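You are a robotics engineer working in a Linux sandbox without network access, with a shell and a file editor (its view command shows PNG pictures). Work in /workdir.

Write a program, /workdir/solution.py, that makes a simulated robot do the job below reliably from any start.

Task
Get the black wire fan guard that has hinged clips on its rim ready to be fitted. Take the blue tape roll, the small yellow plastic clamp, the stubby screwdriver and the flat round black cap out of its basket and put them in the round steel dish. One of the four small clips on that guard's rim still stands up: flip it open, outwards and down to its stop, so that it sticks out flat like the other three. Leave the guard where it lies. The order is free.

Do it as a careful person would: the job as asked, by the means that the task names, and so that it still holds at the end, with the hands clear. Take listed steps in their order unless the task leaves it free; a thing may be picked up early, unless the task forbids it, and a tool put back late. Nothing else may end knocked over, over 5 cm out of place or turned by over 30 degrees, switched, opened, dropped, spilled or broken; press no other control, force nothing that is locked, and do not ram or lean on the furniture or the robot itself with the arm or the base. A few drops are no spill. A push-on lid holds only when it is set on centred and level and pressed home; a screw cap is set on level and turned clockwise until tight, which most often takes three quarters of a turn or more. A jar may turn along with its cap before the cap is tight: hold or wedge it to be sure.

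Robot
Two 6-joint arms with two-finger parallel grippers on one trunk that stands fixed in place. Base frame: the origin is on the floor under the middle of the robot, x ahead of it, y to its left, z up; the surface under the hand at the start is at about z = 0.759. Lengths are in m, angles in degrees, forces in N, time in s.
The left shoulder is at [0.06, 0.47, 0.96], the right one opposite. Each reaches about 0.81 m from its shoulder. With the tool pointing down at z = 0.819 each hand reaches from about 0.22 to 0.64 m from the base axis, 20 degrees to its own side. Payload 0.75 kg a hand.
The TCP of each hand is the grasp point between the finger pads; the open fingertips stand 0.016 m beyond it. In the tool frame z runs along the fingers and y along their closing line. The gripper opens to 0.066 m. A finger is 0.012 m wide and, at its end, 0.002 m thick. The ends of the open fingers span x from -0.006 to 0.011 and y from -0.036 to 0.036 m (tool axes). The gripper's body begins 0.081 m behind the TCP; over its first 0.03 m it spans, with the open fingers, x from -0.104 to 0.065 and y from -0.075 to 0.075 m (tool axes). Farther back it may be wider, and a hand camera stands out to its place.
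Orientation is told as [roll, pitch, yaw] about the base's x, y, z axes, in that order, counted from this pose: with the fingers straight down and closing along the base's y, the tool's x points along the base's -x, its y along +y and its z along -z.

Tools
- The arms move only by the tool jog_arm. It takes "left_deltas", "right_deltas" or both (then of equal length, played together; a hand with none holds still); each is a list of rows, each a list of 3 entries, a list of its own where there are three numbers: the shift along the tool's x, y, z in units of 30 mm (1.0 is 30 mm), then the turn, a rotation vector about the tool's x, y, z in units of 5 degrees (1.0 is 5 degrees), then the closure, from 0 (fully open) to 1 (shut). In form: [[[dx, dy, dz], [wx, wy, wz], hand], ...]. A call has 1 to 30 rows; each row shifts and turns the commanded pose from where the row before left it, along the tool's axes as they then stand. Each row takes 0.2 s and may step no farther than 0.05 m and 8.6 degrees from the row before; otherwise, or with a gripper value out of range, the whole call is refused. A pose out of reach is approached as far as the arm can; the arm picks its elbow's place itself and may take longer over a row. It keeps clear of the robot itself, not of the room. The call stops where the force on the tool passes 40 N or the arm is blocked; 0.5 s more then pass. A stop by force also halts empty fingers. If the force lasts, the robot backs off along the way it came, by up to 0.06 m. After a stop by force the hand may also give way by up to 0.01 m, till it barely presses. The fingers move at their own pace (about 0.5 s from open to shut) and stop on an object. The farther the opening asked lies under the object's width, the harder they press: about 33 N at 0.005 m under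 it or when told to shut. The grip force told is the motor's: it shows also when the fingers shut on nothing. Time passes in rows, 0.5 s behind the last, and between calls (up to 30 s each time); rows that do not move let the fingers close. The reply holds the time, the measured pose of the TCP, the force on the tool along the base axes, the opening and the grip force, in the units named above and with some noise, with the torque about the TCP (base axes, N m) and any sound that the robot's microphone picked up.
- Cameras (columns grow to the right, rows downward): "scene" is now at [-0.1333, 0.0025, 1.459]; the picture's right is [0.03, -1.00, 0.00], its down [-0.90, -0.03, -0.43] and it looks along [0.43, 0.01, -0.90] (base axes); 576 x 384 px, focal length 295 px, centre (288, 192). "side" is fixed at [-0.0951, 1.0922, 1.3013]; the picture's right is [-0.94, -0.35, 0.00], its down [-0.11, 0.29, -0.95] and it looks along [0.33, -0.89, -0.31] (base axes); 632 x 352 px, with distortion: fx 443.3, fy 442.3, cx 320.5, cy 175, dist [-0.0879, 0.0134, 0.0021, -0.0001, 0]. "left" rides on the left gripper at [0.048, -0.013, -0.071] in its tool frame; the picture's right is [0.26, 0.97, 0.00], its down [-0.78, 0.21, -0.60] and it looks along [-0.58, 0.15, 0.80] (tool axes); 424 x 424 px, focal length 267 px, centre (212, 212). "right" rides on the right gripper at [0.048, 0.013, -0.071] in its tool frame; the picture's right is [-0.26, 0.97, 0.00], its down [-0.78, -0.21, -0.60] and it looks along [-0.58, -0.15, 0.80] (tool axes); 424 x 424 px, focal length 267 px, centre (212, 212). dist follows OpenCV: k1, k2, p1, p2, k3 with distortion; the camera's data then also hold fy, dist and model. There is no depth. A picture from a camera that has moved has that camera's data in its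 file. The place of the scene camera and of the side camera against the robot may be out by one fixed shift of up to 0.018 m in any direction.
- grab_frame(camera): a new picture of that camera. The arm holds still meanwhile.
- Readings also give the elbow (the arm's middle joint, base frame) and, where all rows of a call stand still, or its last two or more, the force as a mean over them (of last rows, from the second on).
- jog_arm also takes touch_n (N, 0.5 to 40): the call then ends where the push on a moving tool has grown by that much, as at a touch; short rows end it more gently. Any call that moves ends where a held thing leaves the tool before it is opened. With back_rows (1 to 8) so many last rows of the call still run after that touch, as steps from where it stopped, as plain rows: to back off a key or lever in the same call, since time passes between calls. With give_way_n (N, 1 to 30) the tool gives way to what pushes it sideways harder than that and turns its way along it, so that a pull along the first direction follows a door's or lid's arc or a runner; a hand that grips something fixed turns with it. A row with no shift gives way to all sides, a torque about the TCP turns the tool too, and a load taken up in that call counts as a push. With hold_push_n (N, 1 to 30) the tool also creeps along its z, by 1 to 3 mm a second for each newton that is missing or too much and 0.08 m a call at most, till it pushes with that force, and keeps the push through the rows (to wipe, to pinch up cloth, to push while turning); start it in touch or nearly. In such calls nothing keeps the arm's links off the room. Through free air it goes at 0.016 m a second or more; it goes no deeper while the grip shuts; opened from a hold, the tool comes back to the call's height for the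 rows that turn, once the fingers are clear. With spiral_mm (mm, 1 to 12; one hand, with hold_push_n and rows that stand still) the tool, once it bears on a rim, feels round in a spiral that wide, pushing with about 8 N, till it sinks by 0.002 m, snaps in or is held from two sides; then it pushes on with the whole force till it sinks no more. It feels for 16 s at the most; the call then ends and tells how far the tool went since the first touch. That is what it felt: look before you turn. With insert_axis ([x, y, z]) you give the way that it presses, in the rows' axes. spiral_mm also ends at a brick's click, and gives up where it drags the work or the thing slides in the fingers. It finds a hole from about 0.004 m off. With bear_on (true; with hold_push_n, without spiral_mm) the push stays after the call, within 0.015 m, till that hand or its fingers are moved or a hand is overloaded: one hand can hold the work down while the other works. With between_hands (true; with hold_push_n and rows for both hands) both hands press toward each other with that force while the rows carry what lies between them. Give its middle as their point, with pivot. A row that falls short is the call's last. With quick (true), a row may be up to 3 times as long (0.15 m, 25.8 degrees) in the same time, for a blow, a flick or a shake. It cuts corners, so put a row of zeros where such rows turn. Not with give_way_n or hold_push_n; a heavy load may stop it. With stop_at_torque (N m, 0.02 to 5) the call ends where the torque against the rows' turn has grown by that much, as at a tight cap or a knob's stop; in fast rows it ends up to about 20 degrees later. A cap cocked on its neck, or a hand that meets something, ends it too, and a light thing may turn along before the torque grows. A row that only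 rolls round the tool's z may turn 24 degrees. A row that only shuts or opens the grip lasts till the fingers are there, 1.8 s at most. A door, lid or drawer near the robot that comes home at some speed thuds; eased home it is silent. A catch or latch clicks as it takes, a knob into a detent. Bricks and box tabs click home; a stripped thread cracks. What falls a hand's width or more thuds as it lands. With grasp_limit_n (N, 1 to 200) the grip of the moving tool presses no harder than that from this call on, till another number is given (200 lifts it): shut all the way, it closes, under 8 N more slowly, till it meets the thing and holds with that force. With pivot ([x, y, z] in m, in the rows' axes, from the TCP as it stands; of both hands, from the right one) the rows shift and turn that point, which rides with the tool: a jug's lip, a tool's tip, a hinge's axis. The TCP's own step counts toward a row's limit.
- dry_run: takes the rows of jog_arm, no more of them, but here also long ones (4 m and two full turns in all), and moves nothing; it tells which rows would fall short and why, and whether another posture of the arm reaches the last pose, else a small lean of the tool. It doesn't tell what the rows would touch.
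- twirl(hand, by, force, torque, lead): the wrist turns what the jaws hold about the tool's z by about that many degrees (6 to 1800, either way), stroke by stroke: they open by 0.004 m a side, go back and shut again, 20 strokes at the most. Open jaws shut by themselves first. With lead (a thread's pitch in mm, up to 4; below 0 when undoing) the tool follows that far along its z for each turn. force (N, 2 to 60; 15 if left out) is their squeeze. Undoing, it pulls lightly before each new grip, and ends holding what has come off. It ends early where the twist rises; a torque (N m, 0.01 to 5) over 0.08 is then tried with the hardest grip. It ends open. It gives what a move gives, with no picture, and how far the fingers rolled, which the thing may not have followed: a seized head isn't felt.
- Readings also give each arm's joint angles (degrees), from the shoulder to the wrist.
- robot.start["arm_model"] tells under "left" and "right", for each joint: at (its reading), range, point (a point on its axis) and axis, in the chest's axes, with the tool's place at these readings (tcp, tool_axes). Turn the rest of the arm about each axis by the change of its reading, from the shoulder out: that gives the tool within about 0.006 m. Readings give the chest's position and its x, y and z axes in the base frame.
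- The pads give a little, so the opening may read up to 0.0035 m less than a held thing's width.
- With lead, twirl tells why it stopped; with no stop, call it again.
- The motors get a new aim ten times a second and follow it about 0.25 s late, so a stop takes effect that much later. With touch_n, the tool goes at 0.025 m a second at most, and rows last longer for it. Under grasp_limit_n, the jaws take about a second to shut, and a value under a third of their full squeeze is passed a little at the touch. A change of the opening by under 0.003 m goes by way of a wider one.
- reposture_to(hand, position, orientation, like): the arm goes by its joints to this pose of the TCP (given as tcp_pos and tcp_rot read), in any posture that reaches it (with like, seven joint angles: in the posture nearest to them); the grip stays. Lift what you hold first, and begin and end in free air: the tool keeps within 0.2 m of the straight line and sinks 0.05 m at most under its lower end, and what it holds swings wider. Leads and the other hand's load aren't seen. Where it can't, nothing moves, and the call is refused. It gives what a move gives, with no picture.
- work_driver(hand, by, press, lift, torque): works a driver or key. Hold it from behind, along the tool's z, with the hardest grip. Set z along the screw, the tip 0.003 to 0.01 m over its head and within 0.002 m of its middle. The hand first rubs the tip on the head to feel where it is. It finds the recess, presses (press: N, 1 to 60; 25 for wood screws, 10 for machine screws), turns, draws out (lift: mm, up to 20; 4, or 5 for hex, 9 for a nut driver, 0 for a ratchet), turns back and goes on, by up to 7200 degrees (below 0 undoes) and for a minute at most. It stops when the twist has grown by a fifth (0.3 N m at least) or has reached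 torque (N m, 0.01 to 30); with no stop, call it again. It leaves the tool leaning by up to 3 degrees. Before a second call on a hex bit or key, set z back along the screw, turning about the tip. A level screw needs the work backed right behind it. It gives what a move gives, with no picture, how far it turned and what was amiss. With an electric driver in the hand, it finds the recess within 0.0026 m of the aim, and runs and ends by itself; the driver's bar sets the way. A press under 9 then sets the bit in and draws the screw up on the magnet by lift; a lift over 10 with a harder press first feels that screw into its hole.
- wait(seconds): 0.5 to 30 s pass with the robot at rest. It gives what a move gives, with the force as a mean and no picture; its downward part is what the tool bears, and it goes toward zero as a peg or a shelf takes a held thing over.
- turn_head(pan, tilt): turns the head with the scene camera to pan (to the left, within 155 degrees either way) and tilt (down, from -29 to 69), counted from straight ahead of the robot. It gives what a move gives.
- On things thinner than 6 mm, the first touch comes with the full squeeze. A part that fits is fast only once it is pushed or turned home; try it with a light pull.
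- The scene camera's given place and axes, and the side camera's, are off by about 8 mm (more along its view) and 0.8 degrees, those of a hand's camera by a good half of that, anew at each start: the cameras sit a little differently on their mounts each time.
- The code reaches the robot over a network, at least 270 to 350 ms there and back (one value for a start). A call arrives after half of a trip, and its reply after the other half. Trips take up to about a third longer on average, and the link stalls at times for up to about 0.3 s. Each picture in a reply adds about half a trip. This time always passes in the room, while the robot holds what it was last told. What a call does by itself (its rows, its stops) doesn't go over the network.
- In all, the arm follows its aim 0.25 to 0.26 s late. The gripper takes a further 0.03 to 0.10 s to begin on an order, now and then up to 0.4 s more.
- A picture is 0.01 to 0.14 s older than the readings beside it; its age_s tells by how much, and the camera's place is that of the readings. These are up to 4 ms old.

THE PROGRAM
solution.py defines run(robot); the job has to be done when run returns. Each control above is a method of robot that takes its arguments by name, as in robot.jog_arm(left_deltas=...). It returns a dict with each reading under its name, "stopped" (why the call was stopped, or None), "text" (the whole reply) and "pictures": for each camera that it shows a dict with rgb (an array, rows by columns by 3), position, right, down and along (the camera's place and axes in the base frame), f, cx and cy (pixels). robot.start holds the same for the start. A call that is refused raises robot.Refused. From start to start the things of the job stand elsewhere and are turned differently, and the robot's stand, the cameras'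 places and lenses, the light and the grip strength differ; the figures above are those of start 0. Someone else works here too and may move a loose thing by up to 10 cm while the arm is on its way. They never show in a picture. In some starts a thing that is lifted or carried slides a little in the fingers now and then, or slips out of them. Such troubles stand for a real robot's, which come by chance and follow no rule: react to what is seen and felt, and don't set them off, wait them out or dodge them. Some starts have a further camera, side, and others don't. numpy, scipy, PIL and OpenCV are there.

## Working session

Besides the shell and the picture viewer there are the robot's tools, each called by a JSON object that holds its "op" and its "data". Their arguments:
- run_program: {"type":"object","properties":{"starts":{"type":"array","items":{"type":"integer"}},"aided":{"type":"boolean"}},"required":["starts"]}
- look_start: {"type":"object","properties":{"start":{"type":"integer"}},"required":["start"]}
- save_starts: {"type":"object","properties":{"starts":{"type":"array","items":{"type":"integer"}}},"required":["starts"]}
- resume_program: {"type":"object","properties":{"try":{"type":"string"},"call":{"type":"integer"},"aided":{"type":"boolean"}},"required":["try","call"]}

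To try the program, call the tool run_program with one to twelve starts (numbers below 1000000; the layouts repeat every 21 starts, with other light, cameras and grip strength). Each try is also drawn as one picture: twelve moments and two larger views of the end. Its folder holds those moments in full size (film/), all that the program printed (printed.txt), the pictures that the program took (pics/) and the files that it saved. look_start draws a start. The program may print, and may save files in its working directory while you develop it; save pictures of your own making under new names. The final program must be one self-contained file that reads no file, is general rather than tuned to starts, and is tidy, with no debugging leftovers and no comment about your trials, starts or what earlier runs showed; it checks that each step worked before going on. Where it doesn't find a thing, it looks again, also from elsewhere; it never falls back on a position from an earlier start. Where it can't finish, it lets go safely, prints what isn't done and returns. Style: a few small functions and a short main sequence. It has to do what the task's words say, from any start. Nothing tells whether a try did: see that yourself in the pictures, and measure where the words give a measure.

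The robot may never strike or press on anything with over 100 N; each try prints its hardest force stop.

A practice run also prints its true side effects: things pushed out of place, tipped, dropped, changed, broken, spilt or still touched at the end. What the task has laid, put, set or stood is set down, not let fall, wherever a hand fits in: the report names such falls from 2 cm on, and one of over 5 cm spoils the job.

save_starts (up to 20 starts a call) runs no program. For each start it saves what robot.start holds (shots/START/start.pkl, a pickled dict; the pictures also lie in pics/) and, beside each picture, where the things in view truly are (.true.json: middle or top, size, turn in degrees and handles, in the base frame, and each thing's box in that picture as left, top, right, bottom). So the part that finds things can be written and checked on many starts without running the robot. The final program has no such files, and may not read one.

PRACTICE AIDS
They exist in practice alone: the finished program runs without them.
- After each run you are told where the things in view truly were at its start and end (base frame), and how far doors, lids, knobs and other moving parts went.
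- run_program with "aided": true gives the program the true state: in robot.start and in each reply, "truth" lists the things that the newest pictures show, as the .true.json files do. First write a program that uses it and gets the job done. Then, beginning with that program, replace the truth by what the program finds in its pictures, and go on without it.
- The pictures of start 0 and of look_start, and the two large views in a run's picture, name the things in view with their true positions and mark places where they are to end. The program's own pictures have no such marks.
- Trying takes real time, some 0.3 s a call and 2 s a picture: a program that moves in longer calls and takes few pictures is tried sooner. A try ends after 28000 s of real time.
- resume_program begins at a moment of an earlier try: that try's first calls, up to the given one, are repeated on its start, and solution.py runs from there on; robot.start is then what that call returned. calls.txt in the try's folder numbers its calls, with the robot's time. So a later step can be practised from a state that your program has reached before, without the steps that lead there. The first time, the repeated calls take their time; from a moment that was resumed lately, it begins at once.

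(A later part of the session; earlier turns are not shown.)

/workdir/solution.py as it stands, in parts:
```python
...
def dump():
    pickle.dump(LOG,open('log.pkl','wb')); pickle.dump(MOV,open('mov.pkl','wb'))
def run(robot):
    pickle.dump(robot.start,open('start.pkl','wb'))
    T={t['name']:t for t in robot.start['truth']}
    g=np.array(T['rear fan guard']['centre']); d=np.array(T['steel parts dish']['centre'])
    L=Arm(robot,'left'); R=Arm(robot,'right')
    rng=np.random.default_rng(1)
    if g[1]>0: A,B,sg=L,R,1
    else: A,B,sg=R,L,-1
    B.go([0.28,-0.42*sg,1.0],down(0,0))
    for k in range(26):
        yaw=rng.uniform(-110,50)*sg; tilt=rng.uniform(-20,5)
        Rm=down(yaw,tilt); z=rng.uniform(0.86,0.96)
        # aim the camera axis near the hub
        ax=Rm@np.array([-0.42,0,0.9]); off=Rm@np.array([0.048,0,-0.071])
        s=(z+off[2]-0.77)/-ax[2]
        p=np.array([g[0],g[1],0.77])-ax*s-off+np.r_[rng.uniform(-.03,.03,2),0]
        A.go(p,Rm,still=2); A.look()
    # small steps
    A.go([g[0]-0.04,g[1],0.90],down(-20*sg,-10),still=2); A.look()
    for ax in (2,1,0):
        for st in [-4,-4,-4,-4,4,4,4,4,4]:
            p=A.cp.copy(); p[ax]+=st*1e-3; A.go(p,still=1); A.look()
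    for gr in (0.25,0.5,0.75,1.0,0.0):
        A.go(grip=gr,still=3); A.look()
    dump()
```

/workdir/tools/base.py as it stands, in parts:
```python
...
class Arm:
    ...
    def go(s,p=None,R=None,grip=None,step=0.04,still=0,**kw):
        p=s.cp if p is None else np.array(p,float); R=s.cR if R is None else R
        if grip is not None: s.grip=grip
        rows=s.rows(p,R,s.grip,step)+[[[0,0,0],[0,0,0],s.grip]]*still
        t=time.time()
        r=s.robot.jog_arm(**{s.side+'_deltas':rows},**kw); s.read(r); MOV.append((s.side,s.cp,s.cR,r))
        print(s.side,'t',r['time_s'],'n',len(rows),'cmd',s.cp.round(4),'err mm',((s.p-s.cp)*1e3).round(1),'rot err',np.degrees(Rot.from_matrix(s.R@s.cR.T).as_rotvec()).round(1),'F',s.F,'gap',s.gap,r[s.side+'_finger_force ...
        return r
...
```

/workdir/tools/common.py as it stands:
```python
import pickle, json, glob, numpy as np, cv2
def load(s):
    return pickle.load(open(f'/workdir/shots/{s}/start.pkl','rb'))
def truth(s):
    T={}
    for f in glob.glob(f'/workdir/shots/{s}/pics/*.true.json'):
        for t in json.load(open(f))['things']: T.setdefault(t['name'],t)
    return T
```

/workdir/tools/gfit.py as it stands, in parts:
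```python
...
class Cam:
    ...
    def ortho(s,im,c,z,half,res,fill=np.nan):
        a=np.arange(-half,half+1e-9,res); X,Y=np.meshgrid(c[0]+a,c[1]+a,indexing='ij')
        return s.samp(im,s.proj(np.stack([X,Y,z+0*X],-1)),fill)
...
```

View /tmp/m.png

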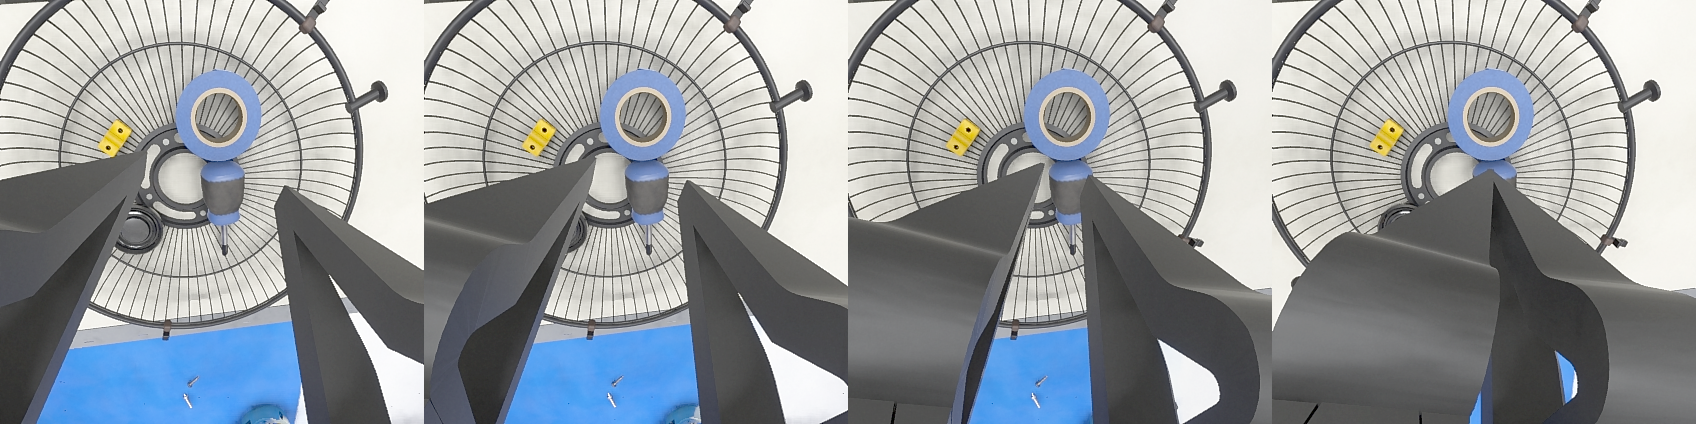

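```bash
cd /workdir; export OMP_NUM_THREADS=1; cat > /tmp/a.py <<'E'
import sys; sys.path.insert(0,'tools')
from common import *; from gfit import *
ims=[]
for s in (0,12,18,9,13,6):
    d=load(s); c=Cam(d['pictures']['scene']); T=truth(s); g=T['rear fan guard']['centre']
    O=c.ortho(c.rgb,[0.45,g[1]-0.15],0.759,0.4,0.0015,0)[::-1,::-1,::-1].copy()
    px=lambda x,y:(int(266.5-(y-g[1]+0.15)/0.0015),int(266.5-(x-0.45)/0.0015))
    for x in np.arange(0.1,0.9,0.1):
        cv2.putText(O,f'{x:.1f}',(0,px(x,0)[1]+4),0,0.4,(0,255,0))
        for y in np.arange(-0.6,0.6,0.1): cv2.circle(O,px(x,y),1,(0,0,255),-1)
    for y in np.arange(-0.6,0.6,0.1): cv2.putText(O,f'{y:.1f}',(px(0,y)[0]-10,525),0,0.4,(0,255,0))
    for sh,col in ((0.47,(0,160,0)),(-0.47,(0,120,255))):
        for r in (0.575,0.675): cv2.circle(O,px(0.06,sh),int(r/0.0015),col,1)
    cv2.putText(O,str(s),(30,500),0,0.8,(0,255,255),2); ims.append(O)
cv2.imwrite('/tmp/m.png',np.vstack([np.hstack(ims[:3]),np.hstack(ims[3:])]))
L=pickle.load(open('runs/003_start0/log.pkl','rb')); c=Cam(L[1]['pictures']['right'])
print(c.hit(np.array([[281,303],[310,298]]),0.759))
E
python3 /tmp/a.py
```

```text
[[ 0.52988949 -0.13696043  0.759     ]
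 [ 0.52901968 -0.10517823  0.759     ]]
```

View /tmp/m.png

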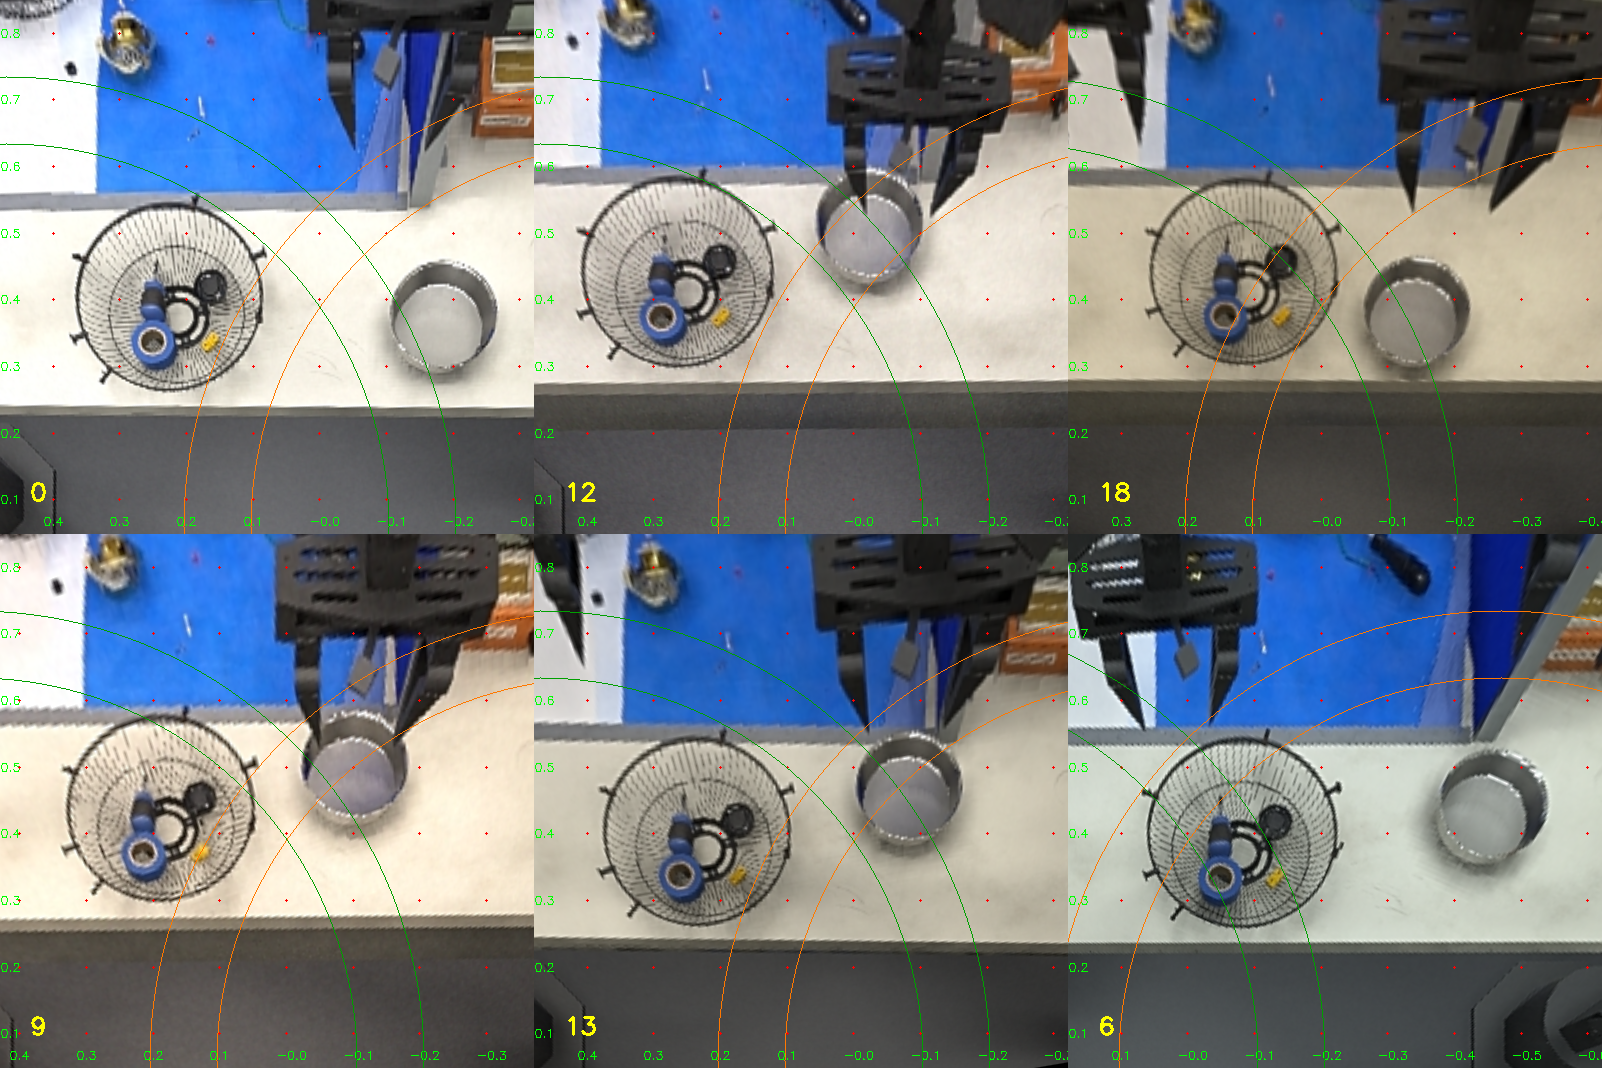

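```bash
cd /workdir; mkdir -p src; cat > src/a_head.py <<'E'
"""Empty the fan guard's basket into the steel dish and flip its standing clip open.

The readings of a hand are some degrees off, so each arm calibrates itself: its camera against its own
fingertips, and its wrist against the rings of the guard. Poses are those of the fingertips' middle.
"""
import cv2
import numpy as np
from scipy import ndimage
from scipy.optimize import least_squares
from scipy.spatial.transform import Rotation

TABLE = 0.759
UP = np.array([0.0, 0.0, 1.0])

# The gripper, in tool axes from the TCP.
OPEN = 0.066
TIP = np.array([0.0027, 0.0, 0.0155])
JOINTS = [0, 1, 3, 4, 5, 6]

# The guard and the dish: circles of (radius, height, width, look), look 0 a dark wire, else an edge.
RIM_R, RIM_Z = 0.130, TABLE + 0.043
GUARD_RINGS = [(RIM_R, RIM_Z, 0.0045, 0), (0.1001, TABLE + 0.0094, 0.0025, 0), (0.0233, TABLE + 0.002, 0.003, -1)]
E
cat > src/b_arm.py <<'E'


# ---------------------------------------------------------------- geometry

def turn(axis, angle):
    return cv2.Rodrigues(np.asarray(axis, float) * angle)[0]


def turn_between(first, second):
    """The rotation vector, in base axes, that takes the first orientation to the second."""
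    return Rotation.from_matrix(second @ first.T).as_rotvec()


def heading(angle):
    return np.stack([np.cos(angle), np.sin(angle)], -1)


def bearing(vector):
    return np.arctan2(vector[..., 1], vector[..., 0])


def wrap(angle):
    return (angle + np.pi) % (2 * np.pi) - np.pi


def at(xy, z):
    xy = np.asarray(xy)[..., :2]
    return np.concatenate([xy, np.broadcast_to(np.asarray(z)[..., None], xy.shape[:-1] + (1,))], -1)


def circle(centre, radius, z, count):
    return at(centre + radius * heading(np.arange(count) * 2 * np.pi / count), z)


def attitude(yaw, lean=0.0):
    """Tool axes with the fingers down, leaning toward the yaw; they close level and across it."""
    return turn(UP, yaw) @ turn([0, -1, 0], lean) @ np.diag([-1.0, 1.0, -1.0])


# ---------------------------------------------------------------- arms

class Interrupted(Exception):
    """A move ended early."""


class Arm:
    """An arm that is steered by its joints' angles, making up for their offsets and their friction."""

    def __init__(self, robot, side):
        model = robot.start["arm_model"][side]
        chest = np.array(robot.start["chest position"])
        self.robot, self.side, self.sign = robot, side, 1 if side == "left" else -1
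        self.zero = np.radians(model["at"])[JOINTS]
        self.range = np.radians(model["range"])[JOINTS]
        self.points = np.array(model["point"])[JOINTS] + chest
        self.axes = np.array([model["axis"][j] / np.linalg.norm(model["axis"][j]) for j in JOINTS])
        self.tool = Rotation.from_matrix(np.transpose(model["tool_axes"])).as_matrix()
        self.tip = np.array(model["tcp"]) + chest + self.tool @ TIP
        self.shoulder = self.points[1]
        self.lens = np.array([0.0481, -0.0125 * self.sign, -0.0712]) - TIP
        self.lens_axes = Rotation.from_matrix(np.transpose([[0.256 * self.sign, 0.9667, 0.0],
                                                            [-0.7757, 0.2054 * self.sign, -0.5968],
                                                            [-0.5769, 0.1527 * self.sign, 0.8024]])).as_matrix()
        self.error = np.zeros(3)  # offsets of the two wrist joints, and of the height
        self.lag = np.radians([[0.2, 1.7, 0.25, 0.0, 0.4, 0.3], [-0.2, -0.4, -0.6, -0.4, -0.2, -0.1]])
        self.way = np.zeros(6, int)  # row of the lag: 1 where the joint last moved up
        self.opening = OPEN
        self.read(robot.start)
        self.command = self.joints.copy()

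    def forward(self, joints, error=np.zeros(3)):
        """Pose and Jacobian of the fingertips at these readings."""
        axes, shift, lines = np.eye(3), error[2] * UP, []
        for axis, point, angle in zip(self.axes, self.points, joints - self.zero + np.r_[0, 0, 0, error[:2], 0]):
            lines.append((axes @ axis, axes @ point + shift))
            joint = turn(axis, angle)
            shift, axes = shift + axes @ (point - joint @ point), axes @ joint
        tip = axes @ self.tip + shift
        spins, points = np.array(lines).transpose(1, 0, 2)
        return tip, axes @ self.tool, np.vstack([np.cross(spins, tip - points).T, spins.T])

    def inverse(self, place, axes, joints, error=np.zeros(3)):
        for _ in range(40):
            tip, tool, jacobian = self.forward(joints, error)
            miss = np.r_[place - tip, turn_between(tool, axes)]
            if np.abs(miss).max() < 2e-5:
                break
            step = np.linalg.solve(jacobian.T @ jacobian + 1e-4 * np.eye(6), jacobian.T @ miss)
            joints = np.clip(joints + np.clip(step, -0.3, 0.3), *self.range.T)
        return joints

    def pose(self):
        return self.forward(self.joints, self.error)[:2]

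    def read(self, reply):
        axes = Rotation.from_euler("xyz", reply[self.side + "_tcp_rot"], degrees=True).as_matrix() @ attitude(0.0)
        rough = np.radians(reply[self.side + "_joint angles"])[JOINTS]
        self.joints = self.inverse(reply[self.side + "_tcp_pos"] + axes @ TIP, axes, rough)
        self.gap = reply[self.side + "_finger_gap"]

    def play(self, commands, rest, **options):
        """Run through these commanded joint angles, then stand still for some rows."""
        closure = float(np.clip(1 - self.opening / OPEN, 0, 1))
        poses = [self.forward(joints)[:2] for joints in [self.command] + commands]
        rows = []
        for (place, axes), (goal, goal_axes) in zip(poses, poses[1:]):
            shift = axes.T @ (goal - goal_axes @ TIP - place + axes @ TIP)
            spin = np.degrees(axes.T @ turn_between(axes, goal_axes))
            parts = int(max(np.linalg.norm(shift) / 0.049, np.linalg.norm(spin) / 8.5)) + 1
            for part in range(parts):
                step = Rotation.from_rotvec(-spin * part / parts, degrees=True).apply(shift / parts)
                rows.append([(step / 0.03).tolist(), (spin / parts / 5).tolist(), closure])
        rows += [[[0, 0, 0], [0, 0, 0], closure]] * rest
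        for first in range(0, len(rows), 30):
            reply = self.robot.jog_arm(**{self.side + "_deltas": rows[first:first + 30]}, **options)
            self.read(reply)
            if reply["stopped"]:
                self.command = self.joints - self.lag.mean(0)
                raise Interrupted(reply["stopped"])
        self.command = commands[-1] if commands else self.command

    def move(self, path, step=0.035, rest=0, free=True):
        """Go along straight lines through the poses of the path; a free move also measures the lag."""
        joints, commands, run = self.joints, [], np.zeros(6)
        place, axes = self.pose()
        for goal, goal_axes in path:
            spin = turn_between(axes, goal_axes)
            count = int(max(np.linalg.norm(goal - place) / step, np.linalg.norm(spin) / 0.125)) + 1
            for share in np.arange(1, count + 1) / count:
                after = self.inverse(place + share * (goal - place), turn(spin, share) @ axes, joints, self.error)
                way = np.where(np.abs(after - joints) > 3e-4, after > joints, self.way).astype(int)
                run = np.where(way == self.way, run, 0) + np.abs(after - joints)
                joints, self.way = after, way
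                commands.append(joints - self.lag[way, range(6)])
            place, axes = goal, goal_axes
        self.play(commands, rest)
        if free:
            seen = self.joints - self.command
            known = self.lag[self.way, range(6)]
            short = (self.joints - joints) * (1 - 2 * self.way) > 0
            self.lag[self.way, range(6)] = np.where((run > 0.003) | short, seen, known)

    def settle(self, place, axes, within=0.0012):
        """Go to a pose in free air and correct until the fingertips are there."""
        for _ in range(4):
            self.move([(place, axes)], rest=1)
            if np.linalg.norm(self.pose()[0] - place) < within:
                break

    def grip(self, opening, **options):
        self.opening = opening
        self.play([], 2, **options)

    def look(self):
        return View(self.robot.grab_frame(camera=self.side)["pictures"][self.side], self)
E
cat > src/c_view.py <<'E'


# ---------------------------------------------------------------- pictures

class View:
    """A picture and its camera's pose; that of a hand's camera follows the arm's calibration."""

    def __init__(self, picture, arm=None):
        self.rgb = picture["rgb"].astype(np.float32)
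        self.focal, self.middle = picture["f"], np.array([picture["cx"], picture["cy"]]) - 0.5
        self.place = np.array(picture["position"])
        self.axes = np.transpose([picture["right"], picture["down"], picture["along"]])
        self.arm = arm
        if arm:
            self.joints = arm.joints
            self.aim(arm.error)
            self.raw = self.rgb.mean(2)
            for side in (1, -1):
                self.hide(finger_shape(side, arm.gap))

    def aim(self, error):
        self.tip, self.tool, _ = self.arm.forward(self.joints, error)
        self.place, self.axes = self.tip + self.tool @ self.arm.lens, self.tool @ self.arm.lens_axes

    def hide(self, points):
        """Blank what lies behind the hull of these points, given in tool axes."""
        hull = cv2.convexHull(self.project(self.tip + points @ self.tool.T).round().astype(np.int32))
        mask = cv2.fillConvexPoly(np.zeros(self.rgb.shape[:2], np.uint8), hull, 1)
        self.rgb[cv2.dilate(mask, np.ones((7, 7), np.uint8)) > 0] = np.nan

    def project(self, points):
        local = (points - self.place) @ self.axes
        return self.middle + self.focal * local[..., :2] / np.maximum(local[..., 2:], 0.005)

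    def sample(self, pixels):
        """The colours at these pixels, not a number where nothing is seen."""
        flat = pixels.reshape(len(pixels), -1, 2).astype(np.float32)
        colours = cv2.remap(self.rgb, flat, None, cv2.INTER_LINEAR, borderValue=(np.nan,) * 3)
        return colours.reshape(pixels.shape[:-1] + (3,))

    def plan(self, centre, z, half, cell):
        """The level plane at this height as seen from above: the cells' places and colours."""
        places = centre + grid(half, cell)
        return places, self.sample(self.project(at(places, z)))


def grid(half, cell):
    line = np.arange(-round(half / cell), round(half / cell) + 1) * cell
    return np.stack(np.meshgrid(line, line, indexing="ij"), -1)


def shade(colours):
    return np.log(colours.mean(-1) + 10)


def finger_shape(side, gap):
    """Corners of a finger, in tool axes from the fingertips' middle."""
    sections = [(0.0, -0.005, 0.005, 0.002), (0.03, -0.011, 0.012, 0.014), (0.05, -0.015, 0.027, 0.024),
                (0.07, -0.018, 0.03, 0.03)]
    return np.array([[x, side * (gap / 2 + y), -up] for up, back, front, thick in sections
                     for x in (back, front) for y in (0, thick)])


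def calibrate_lens(arm, views):
    """Find where the camera sits from the outline of the open fingertips."""
    image = np.sqrt(cv2.GaussianBlur(np.mean([view.raw for view in views], 0), (0, 0), 1.0))
    outline = np.array([[0.0093, 0.0423, -0.02], [0.0048, 0.0345, 0], [0.0048, 0.033, 0],
                        [-0.0048, 0.033, 0], [-0.0085, 0.033, -0.02]])
    share = np.linspace(0.1, 0.9, 8)[:, None, None]
    for half, cell in ((0.015, 0.0012), (0.0016, 0.0004), (0.0004, 0.0002)):
        line = grid(half, cell)[:, 0, 0]
        trials = arm.lens + np.stack(np.meshgrid(line, line, line), -1).reshape(-1, 3)
        contrast = 0
        for side in (1, -1):
            local = (outline[:, None] * [1, side, 1] - trials) @ arm.lens_axes
            pixels = views[0].middle + views[0].focal * local[..., :2] / local[..., 2:]
            for first in (0, 2, 3):
                edge = pixels[first + 1] - pixels[first]
                outward = edge[:, ::-1] * [-side, side] / np.linalg.norm(edge, axis=1, keepdims=True)
                for way in (1, -1):
                    spots = pixels[first] + share * edge + 1.5 * way * outward
                    contrast += way * ndimage.map_coordinates(image, spots.T[::-1], order=1).sum(1)
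        arm.lens = trials[np.argmax(contrast)]


def trace_ring(view, centre, ring, reach):
    """Look across a circle for its image: its points from the centre, their pixels and the normals there."""
    radius, z, width, look = ring
    count = int(40 + 900 * radius)
    points = circle(centre, radius, z, count)
    pixels = view.project(points)
    along = np.roll(pixels, -1, 0) - np.roll(pixels, 1, 0)
    along /= np.linalg.norm(along, axis=1, keepdims=True) + 1e-9
    normal = along[:, ::-1] * [-1, 1]
    scale = view.focal / np.maximum((points - view.place) @ view.axes[:, 2], 0.03)
    offsets = np.arange(-int(6 * reach / width) - 8, int(6 * reach / width) + 9) * width / 6
    spots = offsets[:, None, None] * normal[:, None, None] + np.linspace(-0.002, 0.002, 7)[:, None] * along[:, None, None]
    profile = view.sample(pixels[:, None, None] + scale[:, None, None, None] * spots).mean(2)
    profile = np.sqrt(profile.mean(-1)) / 5 if look else shade(profile)
    mean = lambda *steps: np.mean([np.roll(profile, -step, 1) for step in steps], 0)
    if look:
        response = look * (mean(1, 2, 3) - mean(-1, -2, -3))
    else:
        response = np.minimum(mean(-7, -6, -5), mean(5, 6, 7)) - mean(-2, -1, 0, 1, 2)
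    response, offsets = response[:, 7:-7], offsets[7:-7]
    peak = np.nan_to_num(response).argmax(1)
    near = np.abs(np.arange(len(offsets)) - peak[:, None]) <= 4
    height = response[np.arange(count), peak]
    weights = np.where(near, np.maximum(response - 0.6 * height[:, None], 0), 0)
    found = (height > 0.1) & np.isfinite(weights).all(1) & (peak > 0) & (peak < len(offsets) - 1)
    offset = (weights[found] * offsets).sum(1) / weights[found].sum(1)
    return (points - at(centre, 0.0))[found], pixels[found] + (offset * scale[found])[:, None] * normal[found], normal[found]


def fit_rings(view, centre, rings, doubt):
    """Fit the rings' centre and the arm's error to a view; also tells how many points agree."""
    before = view.arm.error
    state = np.r_[before, centre]
    for reach, used in ((0.012, rings[:1]), (0.006, rings[:1]), (0.006, rings), (0.003, rings), (0.002, rings)):
        traces = [trace_ring(view, state[3:], ring, reach) for ring in used]
        points, pixels, normals = (np.concatenate(part) for part in zip(*traces))
        slack = max(0.6, 200 * reach)

        def misses(trial):
            view.aim(trial[:3])
            miss = ((view.project(points + at(trial[3:], 0.0)) - pixels) * normals).sum(1) / slack
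            return np.r_[np.sign(miss) * np.sqrt(np.log1p(miss ** 2)), 2 * (trial[:3] - before) / doubt,
                         (trial[3:] - centre) / 0.05]

        state = least_squares(misses, state, x_scale=[0.005, 0.005, 0.001, 0.001, 0.001], max_nfev=20).x
        agree = int((np.abs(misses(state)[:len(points)]) < 1).sum())
    return state[3:], state[:3], agree


def best_match(places, features, patterns):
    """The place where the feature maps agree best with the patterns, and that score."""
    score = sum(cv2.filter2D(np.nan_to_num(feature).astype(np.float32), -1, pattern.astype(np.float32),
                             borderType=cv2.BORDER_CONSTANT) for feature, pattern in zip(features, patterns))
    best = np.unravel_index(np.argmax(score), score.shape)
    return places[best], float(score[best])


def spot_guard(view, near, half):
    """The guard's rim is a thin dark circle."""
    places, colours = view.plan(near, RIM_Z, half + 0.14, 0.002)
    level = shade(colours)
    wire = cv2.morphologyEx(np.nan_to_num(level, nan=0.0), cv2.MORPH_BLACKHAT, np.ones((7, 7), np.uint8))
    wire = np.where(np.isfinite(level), np.minimum(wire, 1.2), 0)
    band = lambda radius: np.exp(-((np.linalg.norm(grid(0.15, 0.002), axis=-1) - radius) / 0.003) ** 2)
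    pattern = band(RIM_R) - 0.5 * band(RIM_R + 0.012) - 0.5 * band(RIM_R - 0.012)
    return best_match(places, [wire], [pattern / band(RIM_R).sum()])
E
cat > src/dev.py <<'E'


# ---- development only
import pickle as _pk
class Rec:
    def __init__(s, robot):
        s._r = robot; s.start = robot.start; s.Refused = robot.Refused; s.log = []; s.last = robot.start; s.truth = {}
        s.f = open('dev.txt', 'w'); s.n = 0; s._t(robot.start)
    def _t(s, r):
        for t in r.get('truth', []): s.truth[t['name']] = t
    def __getattr__(s, name):
        fn = getattr(s._r, name)
        def call(**kw):
            r = fn(**kw); s.n += 1; s._t(r)
            if name == 'grab_frame':
                s.log.append(dict(n=s.n, pic=r['pictures'], state={k: v for k, v in s.last.items() if k not in ('pictures', 'arm_model')}, truth=dict(s.truth), extra=EXTRA()))
            elif 'time_s' in r: s.last = r
            if r.get('stopped'): say('STOPPED', r['stopped'], '|', r['text'][:300].replace('\n', ';'))
            for line in r['text'].split('\n'):
                if 'sound' in line or 'heard' in line: say('SOUND', line)
            return r
        return call
    def save(s):
        _pk.dump(dict(start=s.start, log=s.log), open('log.pkl', 'wb')); s.f.flush()
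REC = None
ARMS = []
def EXTRA(): return {a.side: dict(error=a.error.copy(), lens=a.lens.copy(), joints=a.joints.copy(), gap=a.gap) for a in ARMS}
def say(*a):
    a = [np.array2string(x, precision=4, suppress_small=True) if isinstance(x, np.ndarray) else (round(float(x), 4) if isinstance(x, (float, np.floating)) else x) for x in a]
    print(f'[{REC.n} {REC.last["time_s"]:.0f}s]', *a, file=REC.f, flush=True)
_init = Arm.__init__
def _init2(self, *a): _init(self, *a); ARMS.append(self)
Arm.__init__ = _init2
_move = Arm.move
def _move2(self, path, **kw):
    _move(self, path, **kw); p, R = self.pose()
    say('   mv', self.side[0], path[-1][0], 'err', ((p - path[-1][0]) * 1e3).round(1), np.degrees(turn_between(path[-1][1], R)).round(1), 'gap', self.gap, 'F', REC.last[self.side + '_ft_force'])
Arm.move = _move2
def tr(name):
    t = REC.truth[name]; return {k: t[k] for k in ('centre', 'yaw', 'tilt', 'now') if k in t}
E
cat > src/exp1.py <<'E'
def run(robot):
    global REC
    robot = REC = Rec(robot)
    try: go(robot)
    finally: robot.save()
def go(robot):
    T = robot.truth
    g0 = np.array(T['rear fan guard']['centre'][:2]); d0 = np.array(T['steel parts dish']['centre'][:2])
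    L, R = Arm(robot, 'left'), Arm(robot, 'right')
    R.move([(np.array([0.28, -0.42, 0.95]), attitude(0.3))])
    def calib(A, g, tips):
        views = []
        for p, yaw in tips:
            A.move([(p, attitude(yaw))], rest=1); views.append(A.look())
        calibrate_lens(A, views); say('lens', A.lens + TIP)
        for v in views:
            v.aim(A.error); g, sc = spot_guard(v, g, 0.06)
            g, A.error, n = fit_rings(v, g, GUARD_RINGS, np.array([0.06, 0.06, 0.01])); say('guard', g, sc, np.degrees(A.error[:2]), A.error[2], n)
        return g
    g = calib(L, g0, [(at(g0 - 0.055 * heading(y), 0.96), y) for y in (-1.2, 0.0)])
    off = g - g0
    def refit():
        v = L.look(); gg, e, n = fit_rings(v, g, GUARD_RINGS, np.array([0.01, 0.01, 0.002])); say('refit', gg - g, np.degrees(e[:2]), e[2], n)
    # clip
    piv = np.array(T['left front guard clip']['pivot'][:2]) - g0; az = bearing(piv); A = attitude(az + np.pi / 2)
    def arc(a, r=0.020): return at(g + (RIM_R + r * np.sin(np.radians(a))) * heading(az), RIM_Z + r * np.cos(np.radians(a)))
    L.settle(at(g + 0.13 * heading(az) - 0.03 * heading(az + np.pi / 2), 0.85), A); refit()
    L.opening = 0.0
    L.settle(arc(-40) + [0, 0, 0.02], A); L.settle(arc(-40, 0.023), A)
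    for a in (-10, 15, 40, 60, 80, 95, 105, 115):
        L.move([(arc(a), A)], step=0.004, free=False, rest=1); robot.grab_frame(camera='side'); L.look()
        say('arc', a, tr('left front guard clip'), tr('rear fan guard'))
    L.move([(arc(115) + [0, 0, 0.05], A)]); L.grip(OPEN); refit(); say(tr('left front guard clip'), tr('rear fan guard'))
    # things
    spots = {'base cap': (0.30, 0.04), 'plain yoke clamp': (0.30, -0.03), 'stubby screwdriver': (0.40, 0.02), 'insulating tape': (0.47, 0.06)}
    for name, yaw, z, opening, shift in (('base cap', -0.9, 0.7655, OPEN, (0, 0)), ('plain yoke clamp', -0.785, 0.765, 0.035, (0, 0)), ('stubby screwdriver', 0.0, 0.769, 0.056, (-0.024, 0)), ('insulating tape', 0.0, 0.769, 0.032, (0, 0.0235))):
        c = np.array(T[name]['centre'][:2]) + off + shift; A = attitude(yaw)
        L.settle(at(c, 0.825), A); refit(); L.opening = opening
        L.settle(at(c, z + 0.025), A)
        L.move([(at(c, z), A)], step=0.006, rest=1, free=False); L.look()
        if name in ('base cap', 'plain yoke clamp'):
            L.move([(at(c, z - 0.006), A)], step=0.003, rest=1, free=False); L.look(); say(tr('rear fan guard'))
            L.move([(at(c, z), A)], step=0.003, rest=1, free=False)
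        L.grip(0.0); say('gap', L.gap, robot.last['left_finger_force']); L.look()
        L.move([(at(c, z + 0.02), A)], step=0.01); L.look(); say(name, tr(name), tr('rear fan guard'), L.gap)
        s = np.array(spots[name]) + off
        L.move([(at(c, 0.83), A), (at(s, 0.83), A), (at(s, z + 0.015), A)]); L.look()
        L.move([(at(s, z - 0.007), A)], step=0.005, rest=1, free=False); L.look(); say(name, tr(name), L.gap)
        L.grip(min(OPEN, L.gap + 0.012)); L.move([(at(s, 0.83), A)]); L.grip(OPEN); L.look(); say(name, tr(name))
    L.move([(np.array([0.28, 0.42, 0.95]), attitude(-0.3))])
    robot.grab_frame(camera='scene')
    g = calib(R, g0, [(np.array([0.30, -0.05, 0.94]), 1.3), (np.array([0.33, 0.0, 0.88]), 1.4)])
    for s in list(spots.values())[:3]:
        R.settle(at(np.array(s), 0.815), attitude(1.0)); R.look()
    R.move([(np.array([0.33, -0.03, 0.87]), attitude(1.0))])
    for yaw, back, z in ((0.8, 0.03, 0.93), (0.0, 0.01, 0.86), (1.5, 0.0, 0.84), (2.5, 0.02, 0.88), (-0.7, 0.04, 0.85), (0.8, 0.0, 0.82)):
        R.move([(at(d0 - back * heading(yaw), z), attitude(yaw))], rest=1); R.look()
E
cat src/a_head.py src/b_arm.py src/c_view.py src/dev.py src/exp1.py > solution.py
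cat > tools/replay.py <<'E'
import sys, pickle, numpy as np, cv2, glob, os
import types
def module(parts=None):
    parts = parts or sorted(glob.glob('/workdir/src/[a-z]_*.py'))
    m = types.ModuleType('S'); src=''.join(open(p).read() for p in parts)
    open('/tmp/S_src.py','w').write(src); exec(compile(src,'/tmp/S_src.py','exec'), m.__dict__); return m
class Fake:
    def __init__(s,start): s.start=start
def views(S, run):
    D=pickle.load(open(f'{run}/log.pkl','rb')); arms={k:S.Arm(Fake(D['start']),k) for k in ('left','right')}
    for e in D['log']:
        cam=list(e['pic'])[0]
        if cam in arms:
            a=S.Arm(Fake(D['start']),cam); x=e['extra'][cam]; a.error,a.lens,a.joints,a.gap=x['error'],x['lens'],x['joints'],x['gap']
            yield e,cam,S.View(e['pic'][cam],a)
        else: yield e,cam,S.View(e['pic'][cam])
def sheet(ims,cols,out,labels=None,sc=1):
    ims=[np.ascontiguousarray(np.nan_to_num(i,nan=128).clip(0,255).astype(np.uint8)) for i in ims]
    ims=[np.ascontiguousarray((i if i.ndim==3 else np.dstack([i]*3))[...,::-1]) for i in ims]
    if sc!=1: ims=[cv2.resize(i,None,fx=sc,fy=sc,interpolation=cv2.INTER_AREA if sc<1 else cv2.INTER_CUBIC) for i in ims]
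    if labels:
        for i,l in zip(ims,labels): cv2.putText(i,str(l),(3,i.shape[0]-6),0,0.45,(0,0,0),3); cv2.putText(i,str(l),(3,i.shape[0]-6),0,0.45,(0,255,255),1)
    H=max(i.shape[0] for i in ims);W=max(i.shape[1] for i in ims)
    ims=[cv2.copyMakeBorder(i,0,H-i.shape[0],0,W-i.shape[1],0) for i in ims]
    while len(ims)%cols: ims.append(np.zeros_like(ims[0]))
    cv2.imwrite(out,np.vstack([np.hstack(ims[i:i+cols]) for i in range(0,len(ims),cols)]))
E
cat > /tmp/a.py <<'E'
import sys; sys.path.insert(0,'tools')
from replay import *; import time
S=module()
np.set_printoptions(precision=4,suppress=True,linewidth=160,sign=' ')
ims=[]
for s,side,c in ((0,'left',[.36,.23]),(6,'right',[.36,-.07])):
    st=pickle.load(open(f'runs/004_start{s}/start.pkl','rb')); L=pickle.load(open(f'runs/004_start{s}/log.pkl','rb'))
    A=S.Arm(Fake(st),side); V=[]
    for r in L[:8]+L[-5:-1]:
        A.read(r['state']); V.append(S.View(r['pictures'][side],A))
    t=time.time(); S.calibrate_lens(A,V[:2]); print(A.lens+S.TIP,time.time()-t)
    for v in V[:8]:
        t=time.time(); v.aim(np.zeros(3)); g,sc=S.spot_guard(v,np.array(c),0.06); g2,e,n=S.fit_rings(v,g,S.GUARD_RINGS,np.array([.06,.06,.01])); print(g,round(sc,2),g2,np.degrees(e[:2]),e[2].round(4),n,round(time.time()-t,2))
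    for r in L[-5:-1]:
        A.read(r['state']); v=S.View(r['pictures'][side],A); im=r['pictures'][side]['rgb'].astype(float); im[np.isnan(v.rgb[...,0]),0]+=80; ims.append(im)
sheet(ims,4,'/tmp/m.png',sc=0.7)
E
OMP_NUM_THREADS=1 python3 /tmp/a.py
```

```text
[ 0.0493 -0.0133 -0.0684] 0.19853734970092773
[ 0.372  0.21 ] 0.25 [ 0.351   0.2281] [-0.389   3.3044] 0.0005 144 0.14
[ 0.372  0.21 ] 0.31 [ 0.3508  0.227 ] [-0.3344  3.245 ] 0.0003 189 0.13
[ 0.368  0.212] 0.34 [ 0.3507  0.2311] [-0.6973  3.6307] 0.0004 181 0.13
[ 0.364  0.21 ] 0.37 [ 0.3514  0.2288] [-0.7284  3.3461] 0.0012 209 0.12
[ 0.368  0.216] 0.3 [ 0.3481  0.2325] [-0.6696  3.8406] 0.0003 160 0.09
[ 0.37   0.216] 0.26 [ 0.3499  0.2274] [-0.3734  3.4386] 0.0002 149 0.09
[ 0.364  0.212] 0.34 [ 0.3494  0.2293] [-0.4662  3.4414] 0.0009 216 0.12
[ 0.372  0.212] 0.33 [ 0.3488  0.2331] [-0.8063  4.1486] 0.0006 217 0.13
[ 0.0481  0.0123 -0.0686] 0.10560059547424316
[ 0.358 -0.078] 0.2 [ 0.36   -0.0617] [ 2.7168 -1.6409] 0.0029 155 0.11
[ 0.358 -0.082] 0.18 [ 0.3574 -0.0613] [ 2.8433 -1.2632] 0.0032 193 0.11
[ 0.364 -0.076] 0.3 [ 0.3617 -0.0647] [ 2.0353 -1.3824] 0.0035 180 0.1
[ 0.362 -0.076] 0.29 [ 0.3608 -0.064 ] [ 1.9754 -1.1354] 0.0042 212 0.12
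[ 0.366 -0.08 ] 0.28 [ 0.3614 -0.0647] [ 2.1923 -1.1572] 0.0039 201 0.11
[ 0.368 -0.076] 0.33 [ 0.3625 -0.0622] [ 2.138  -1.4997] 0.0041 178 0.11
[ 0.364 -0.078] 0.33 [ 0.3596 -0.0664] [ 2.0747 -0.7326] 0.0038 224 0.12
[ 0.362 -0.074] 0.26 [ 0.3583 -0.0685] [ 1.7038 -0.5459] 0.0042 186 0.11
```

View /tmp/m.png

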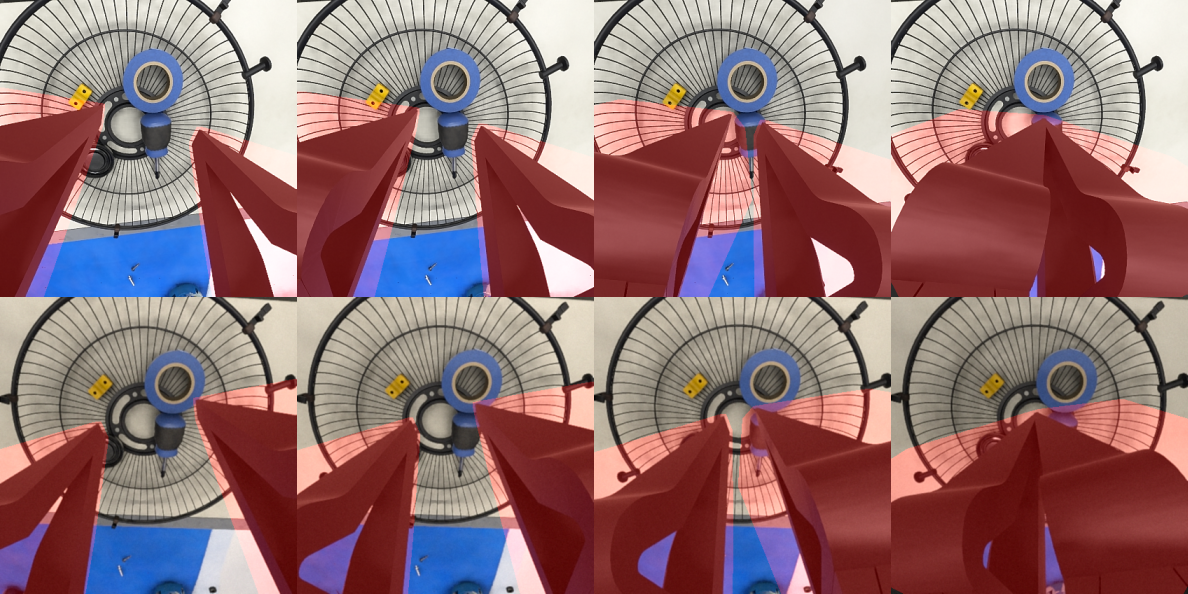

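```bash
cd /workdir; python3 - <<'E'
s=open('src/c_view.py').read()
s=s.replace("""                self.hide(finger_shape(side, arm.gap))
""","""                sections = finger_shape(side, arm.gap)
                for pair in zip(sections, sections[1:]):
                    self.hide(np.vstack(pair))
""")
s=s.replace('''    """Corners of a finger, in tool axes from the fingertips' middle."""
    sections = [(0.0, -0.005, 0.005, 0.002), (0.03, -0.011, 0.012, 0.014), (0.05, -0.015, 0.027, 0.024),
                (0.07, -0.018, 0.03, 0.03)]
    return np.array([[x, side * (gap / 2 + y), -up] for up, back, front, thick in sections
                     for x in (back, front) for y in (0, thick)])
''','''    """Corners of a finger's cross sections, in tool axes from the fingertips' middle."""
    return np.array([[[x, side * (gap / 2 + y), -up] for x in (back, front) for y in (0, thick)]
                     for up, back, front, thick in FINGER])
''')
open('src/c_view.py','w').write(s)
s=open('src/a_head.py').read()
s=s.replace("JOINTS =","""FINGER = [(0.0, -0.005, 0.005, 0.002), (0.02, -0.0085, 0.0093, 0.0095), (0.04, -0.012, 0.014, 0.018),
          (0.05, -0.014, 0.021, 0.022), (0.07, -0.017, 0.024, 0.028)]  # way up, from x, to x, thickness
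JOINTS =""")
open('src/a_head.py','w').write(s)
E
OMP_NUM_THREADS=1 python3 /tmp/a.py >/dev/null; cat src/a_head.py src/b_arm.py src/c_view.py src/dev.py src/exp1.py > solution.py
```

```text
(no output)
```

View /tmp/m.png

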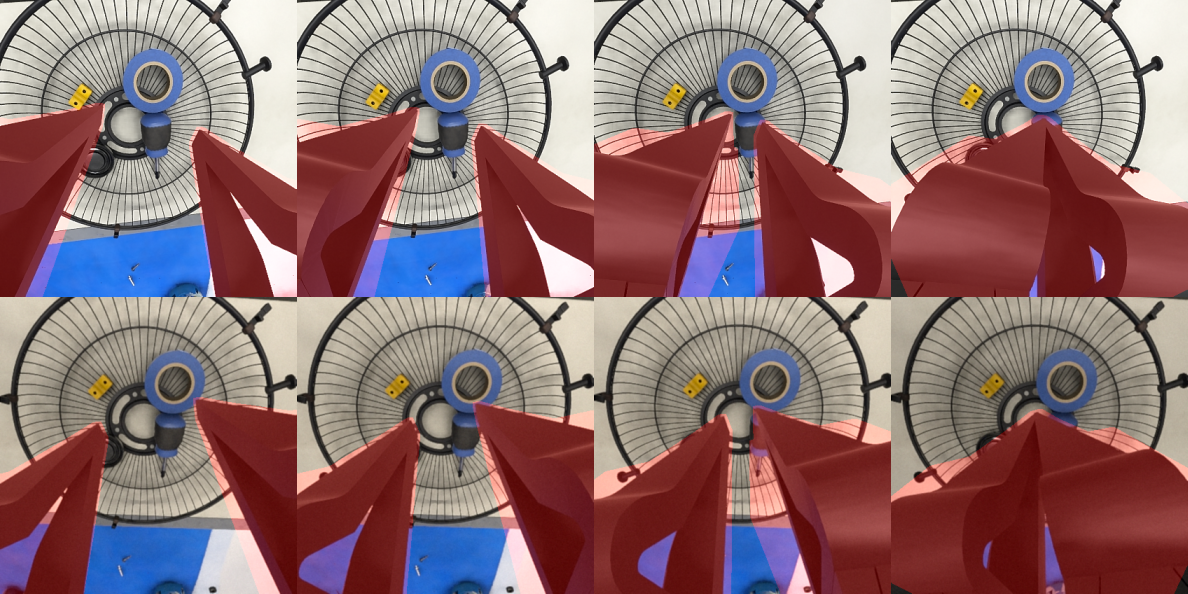

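{"op": "run_program", "data": {"starts": [0], "aided": true}}

```text
start 0: the program ran to its end; ended at 207 s after 159 calls; force stops 0; side effects: dish is still touched; picture: runs/005_start0/film.png
truly, at the start (base frame, m): base cap middle [0.4, 0.18, 0.768], turned -90.0 degrees; steel parts dish middle [0.338, -0.155, 0.78], turned -89.0 degrees; plain yoke clamp middle [0.32, 0.18, 0.767], turned -45.0 degrees; insulating tape middle [0.31, 0.26, 0.773], turned -90.0 degrees; stubby screwdriver middle [0.39, 0.26, 0.779], turned 0.0 degrees; left front guard clip middle [0.327, 0.099, 0.815], turned to 0.0 degrees (shut 0.0, open 90.0); right back guard clip middle [0.418, 0.361, 0.797], turned to 90.0 degrees (shut 0.0, open 90.0); left back guard clip middle [0.25, 0.322, 0.797], turned to 90.0 degrees (shut 0.0, open 90.0); right front guard clip middle [0.499, 0.195, 0.797], turned to 90.0 degrees (shut 0.0, open 90.0); rear fan guard middle [0.36, 0.23, 0.784], turned 0.0 degrees; meter switch middle [0.616, -0.31, 0.782], turned to 0.0 degrees (shut 0.0, open 90.0)
truly, at the end (base frame, m): base cap middle [0.301, 0.042, 0.763], turned -91.0 degrees; steel parts dish middle [0.344, -0.156, 0.788], turned -92.0 degrees; plain yoke clamp middle [0.302, -0.03, 0.762], turned -44.0 degrees; insulating tape middle [0.472, 0.037, 0.775], turned -85.0 degrees; stubby screwdriver middle [0.427, 0.013, 0.775], turned 2.0 degrees; left back guard clip middle [0.245, 0.318, 0.797], turned to 90.0 degrees (shut 0.0, open 90.0); right back guard clip middle [0.411, 0.364, 0.797], turned to 90.0 degrees (shut 0.0, open 90.0); rear fan guard middle [0.358, 0.231, 0.784], turned 3.0 degrees; meter switch middle [0.616, -0.31, 0.782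], turned to 0.0 degrees (shut 0.0, open 90.0); cross-head screwdriver middle [0.805, 0.028, 0.771], turned 43.0 degrees; long self-tapping screw middle [0.629, 0.21, 0.763], turned -154.0 degrees
truly, parts that move: left front guard clip turns from 0 (shut) to 90 (open) degrees: 0 at the start, 0 to 90 on the way, 90 at the end; right back guard clip turns from 0 (shut) to 90 (open) degrees: 90 at the start, 90 to 90 on the way, 90 at the end; left back guard clip turns from 0 (shut) to 90 (open) degrees: 90 at the start, 90 to 90 on the way, 90 at the end; right front guard clip turns from 0 (shut) to 90 (open) degrees: 90 at the start, 90 to 90 on the way, 90 at the end; meter switch turns from 0 (shut) to 90 (open) degrees: 0 at the start, 0 to 0 on the way, 0 at the end; rotor shaft turns from 0 (shut) to 360 (open) degrees: 0 at the start, 0 to 0 on the way, 0 at the end
```

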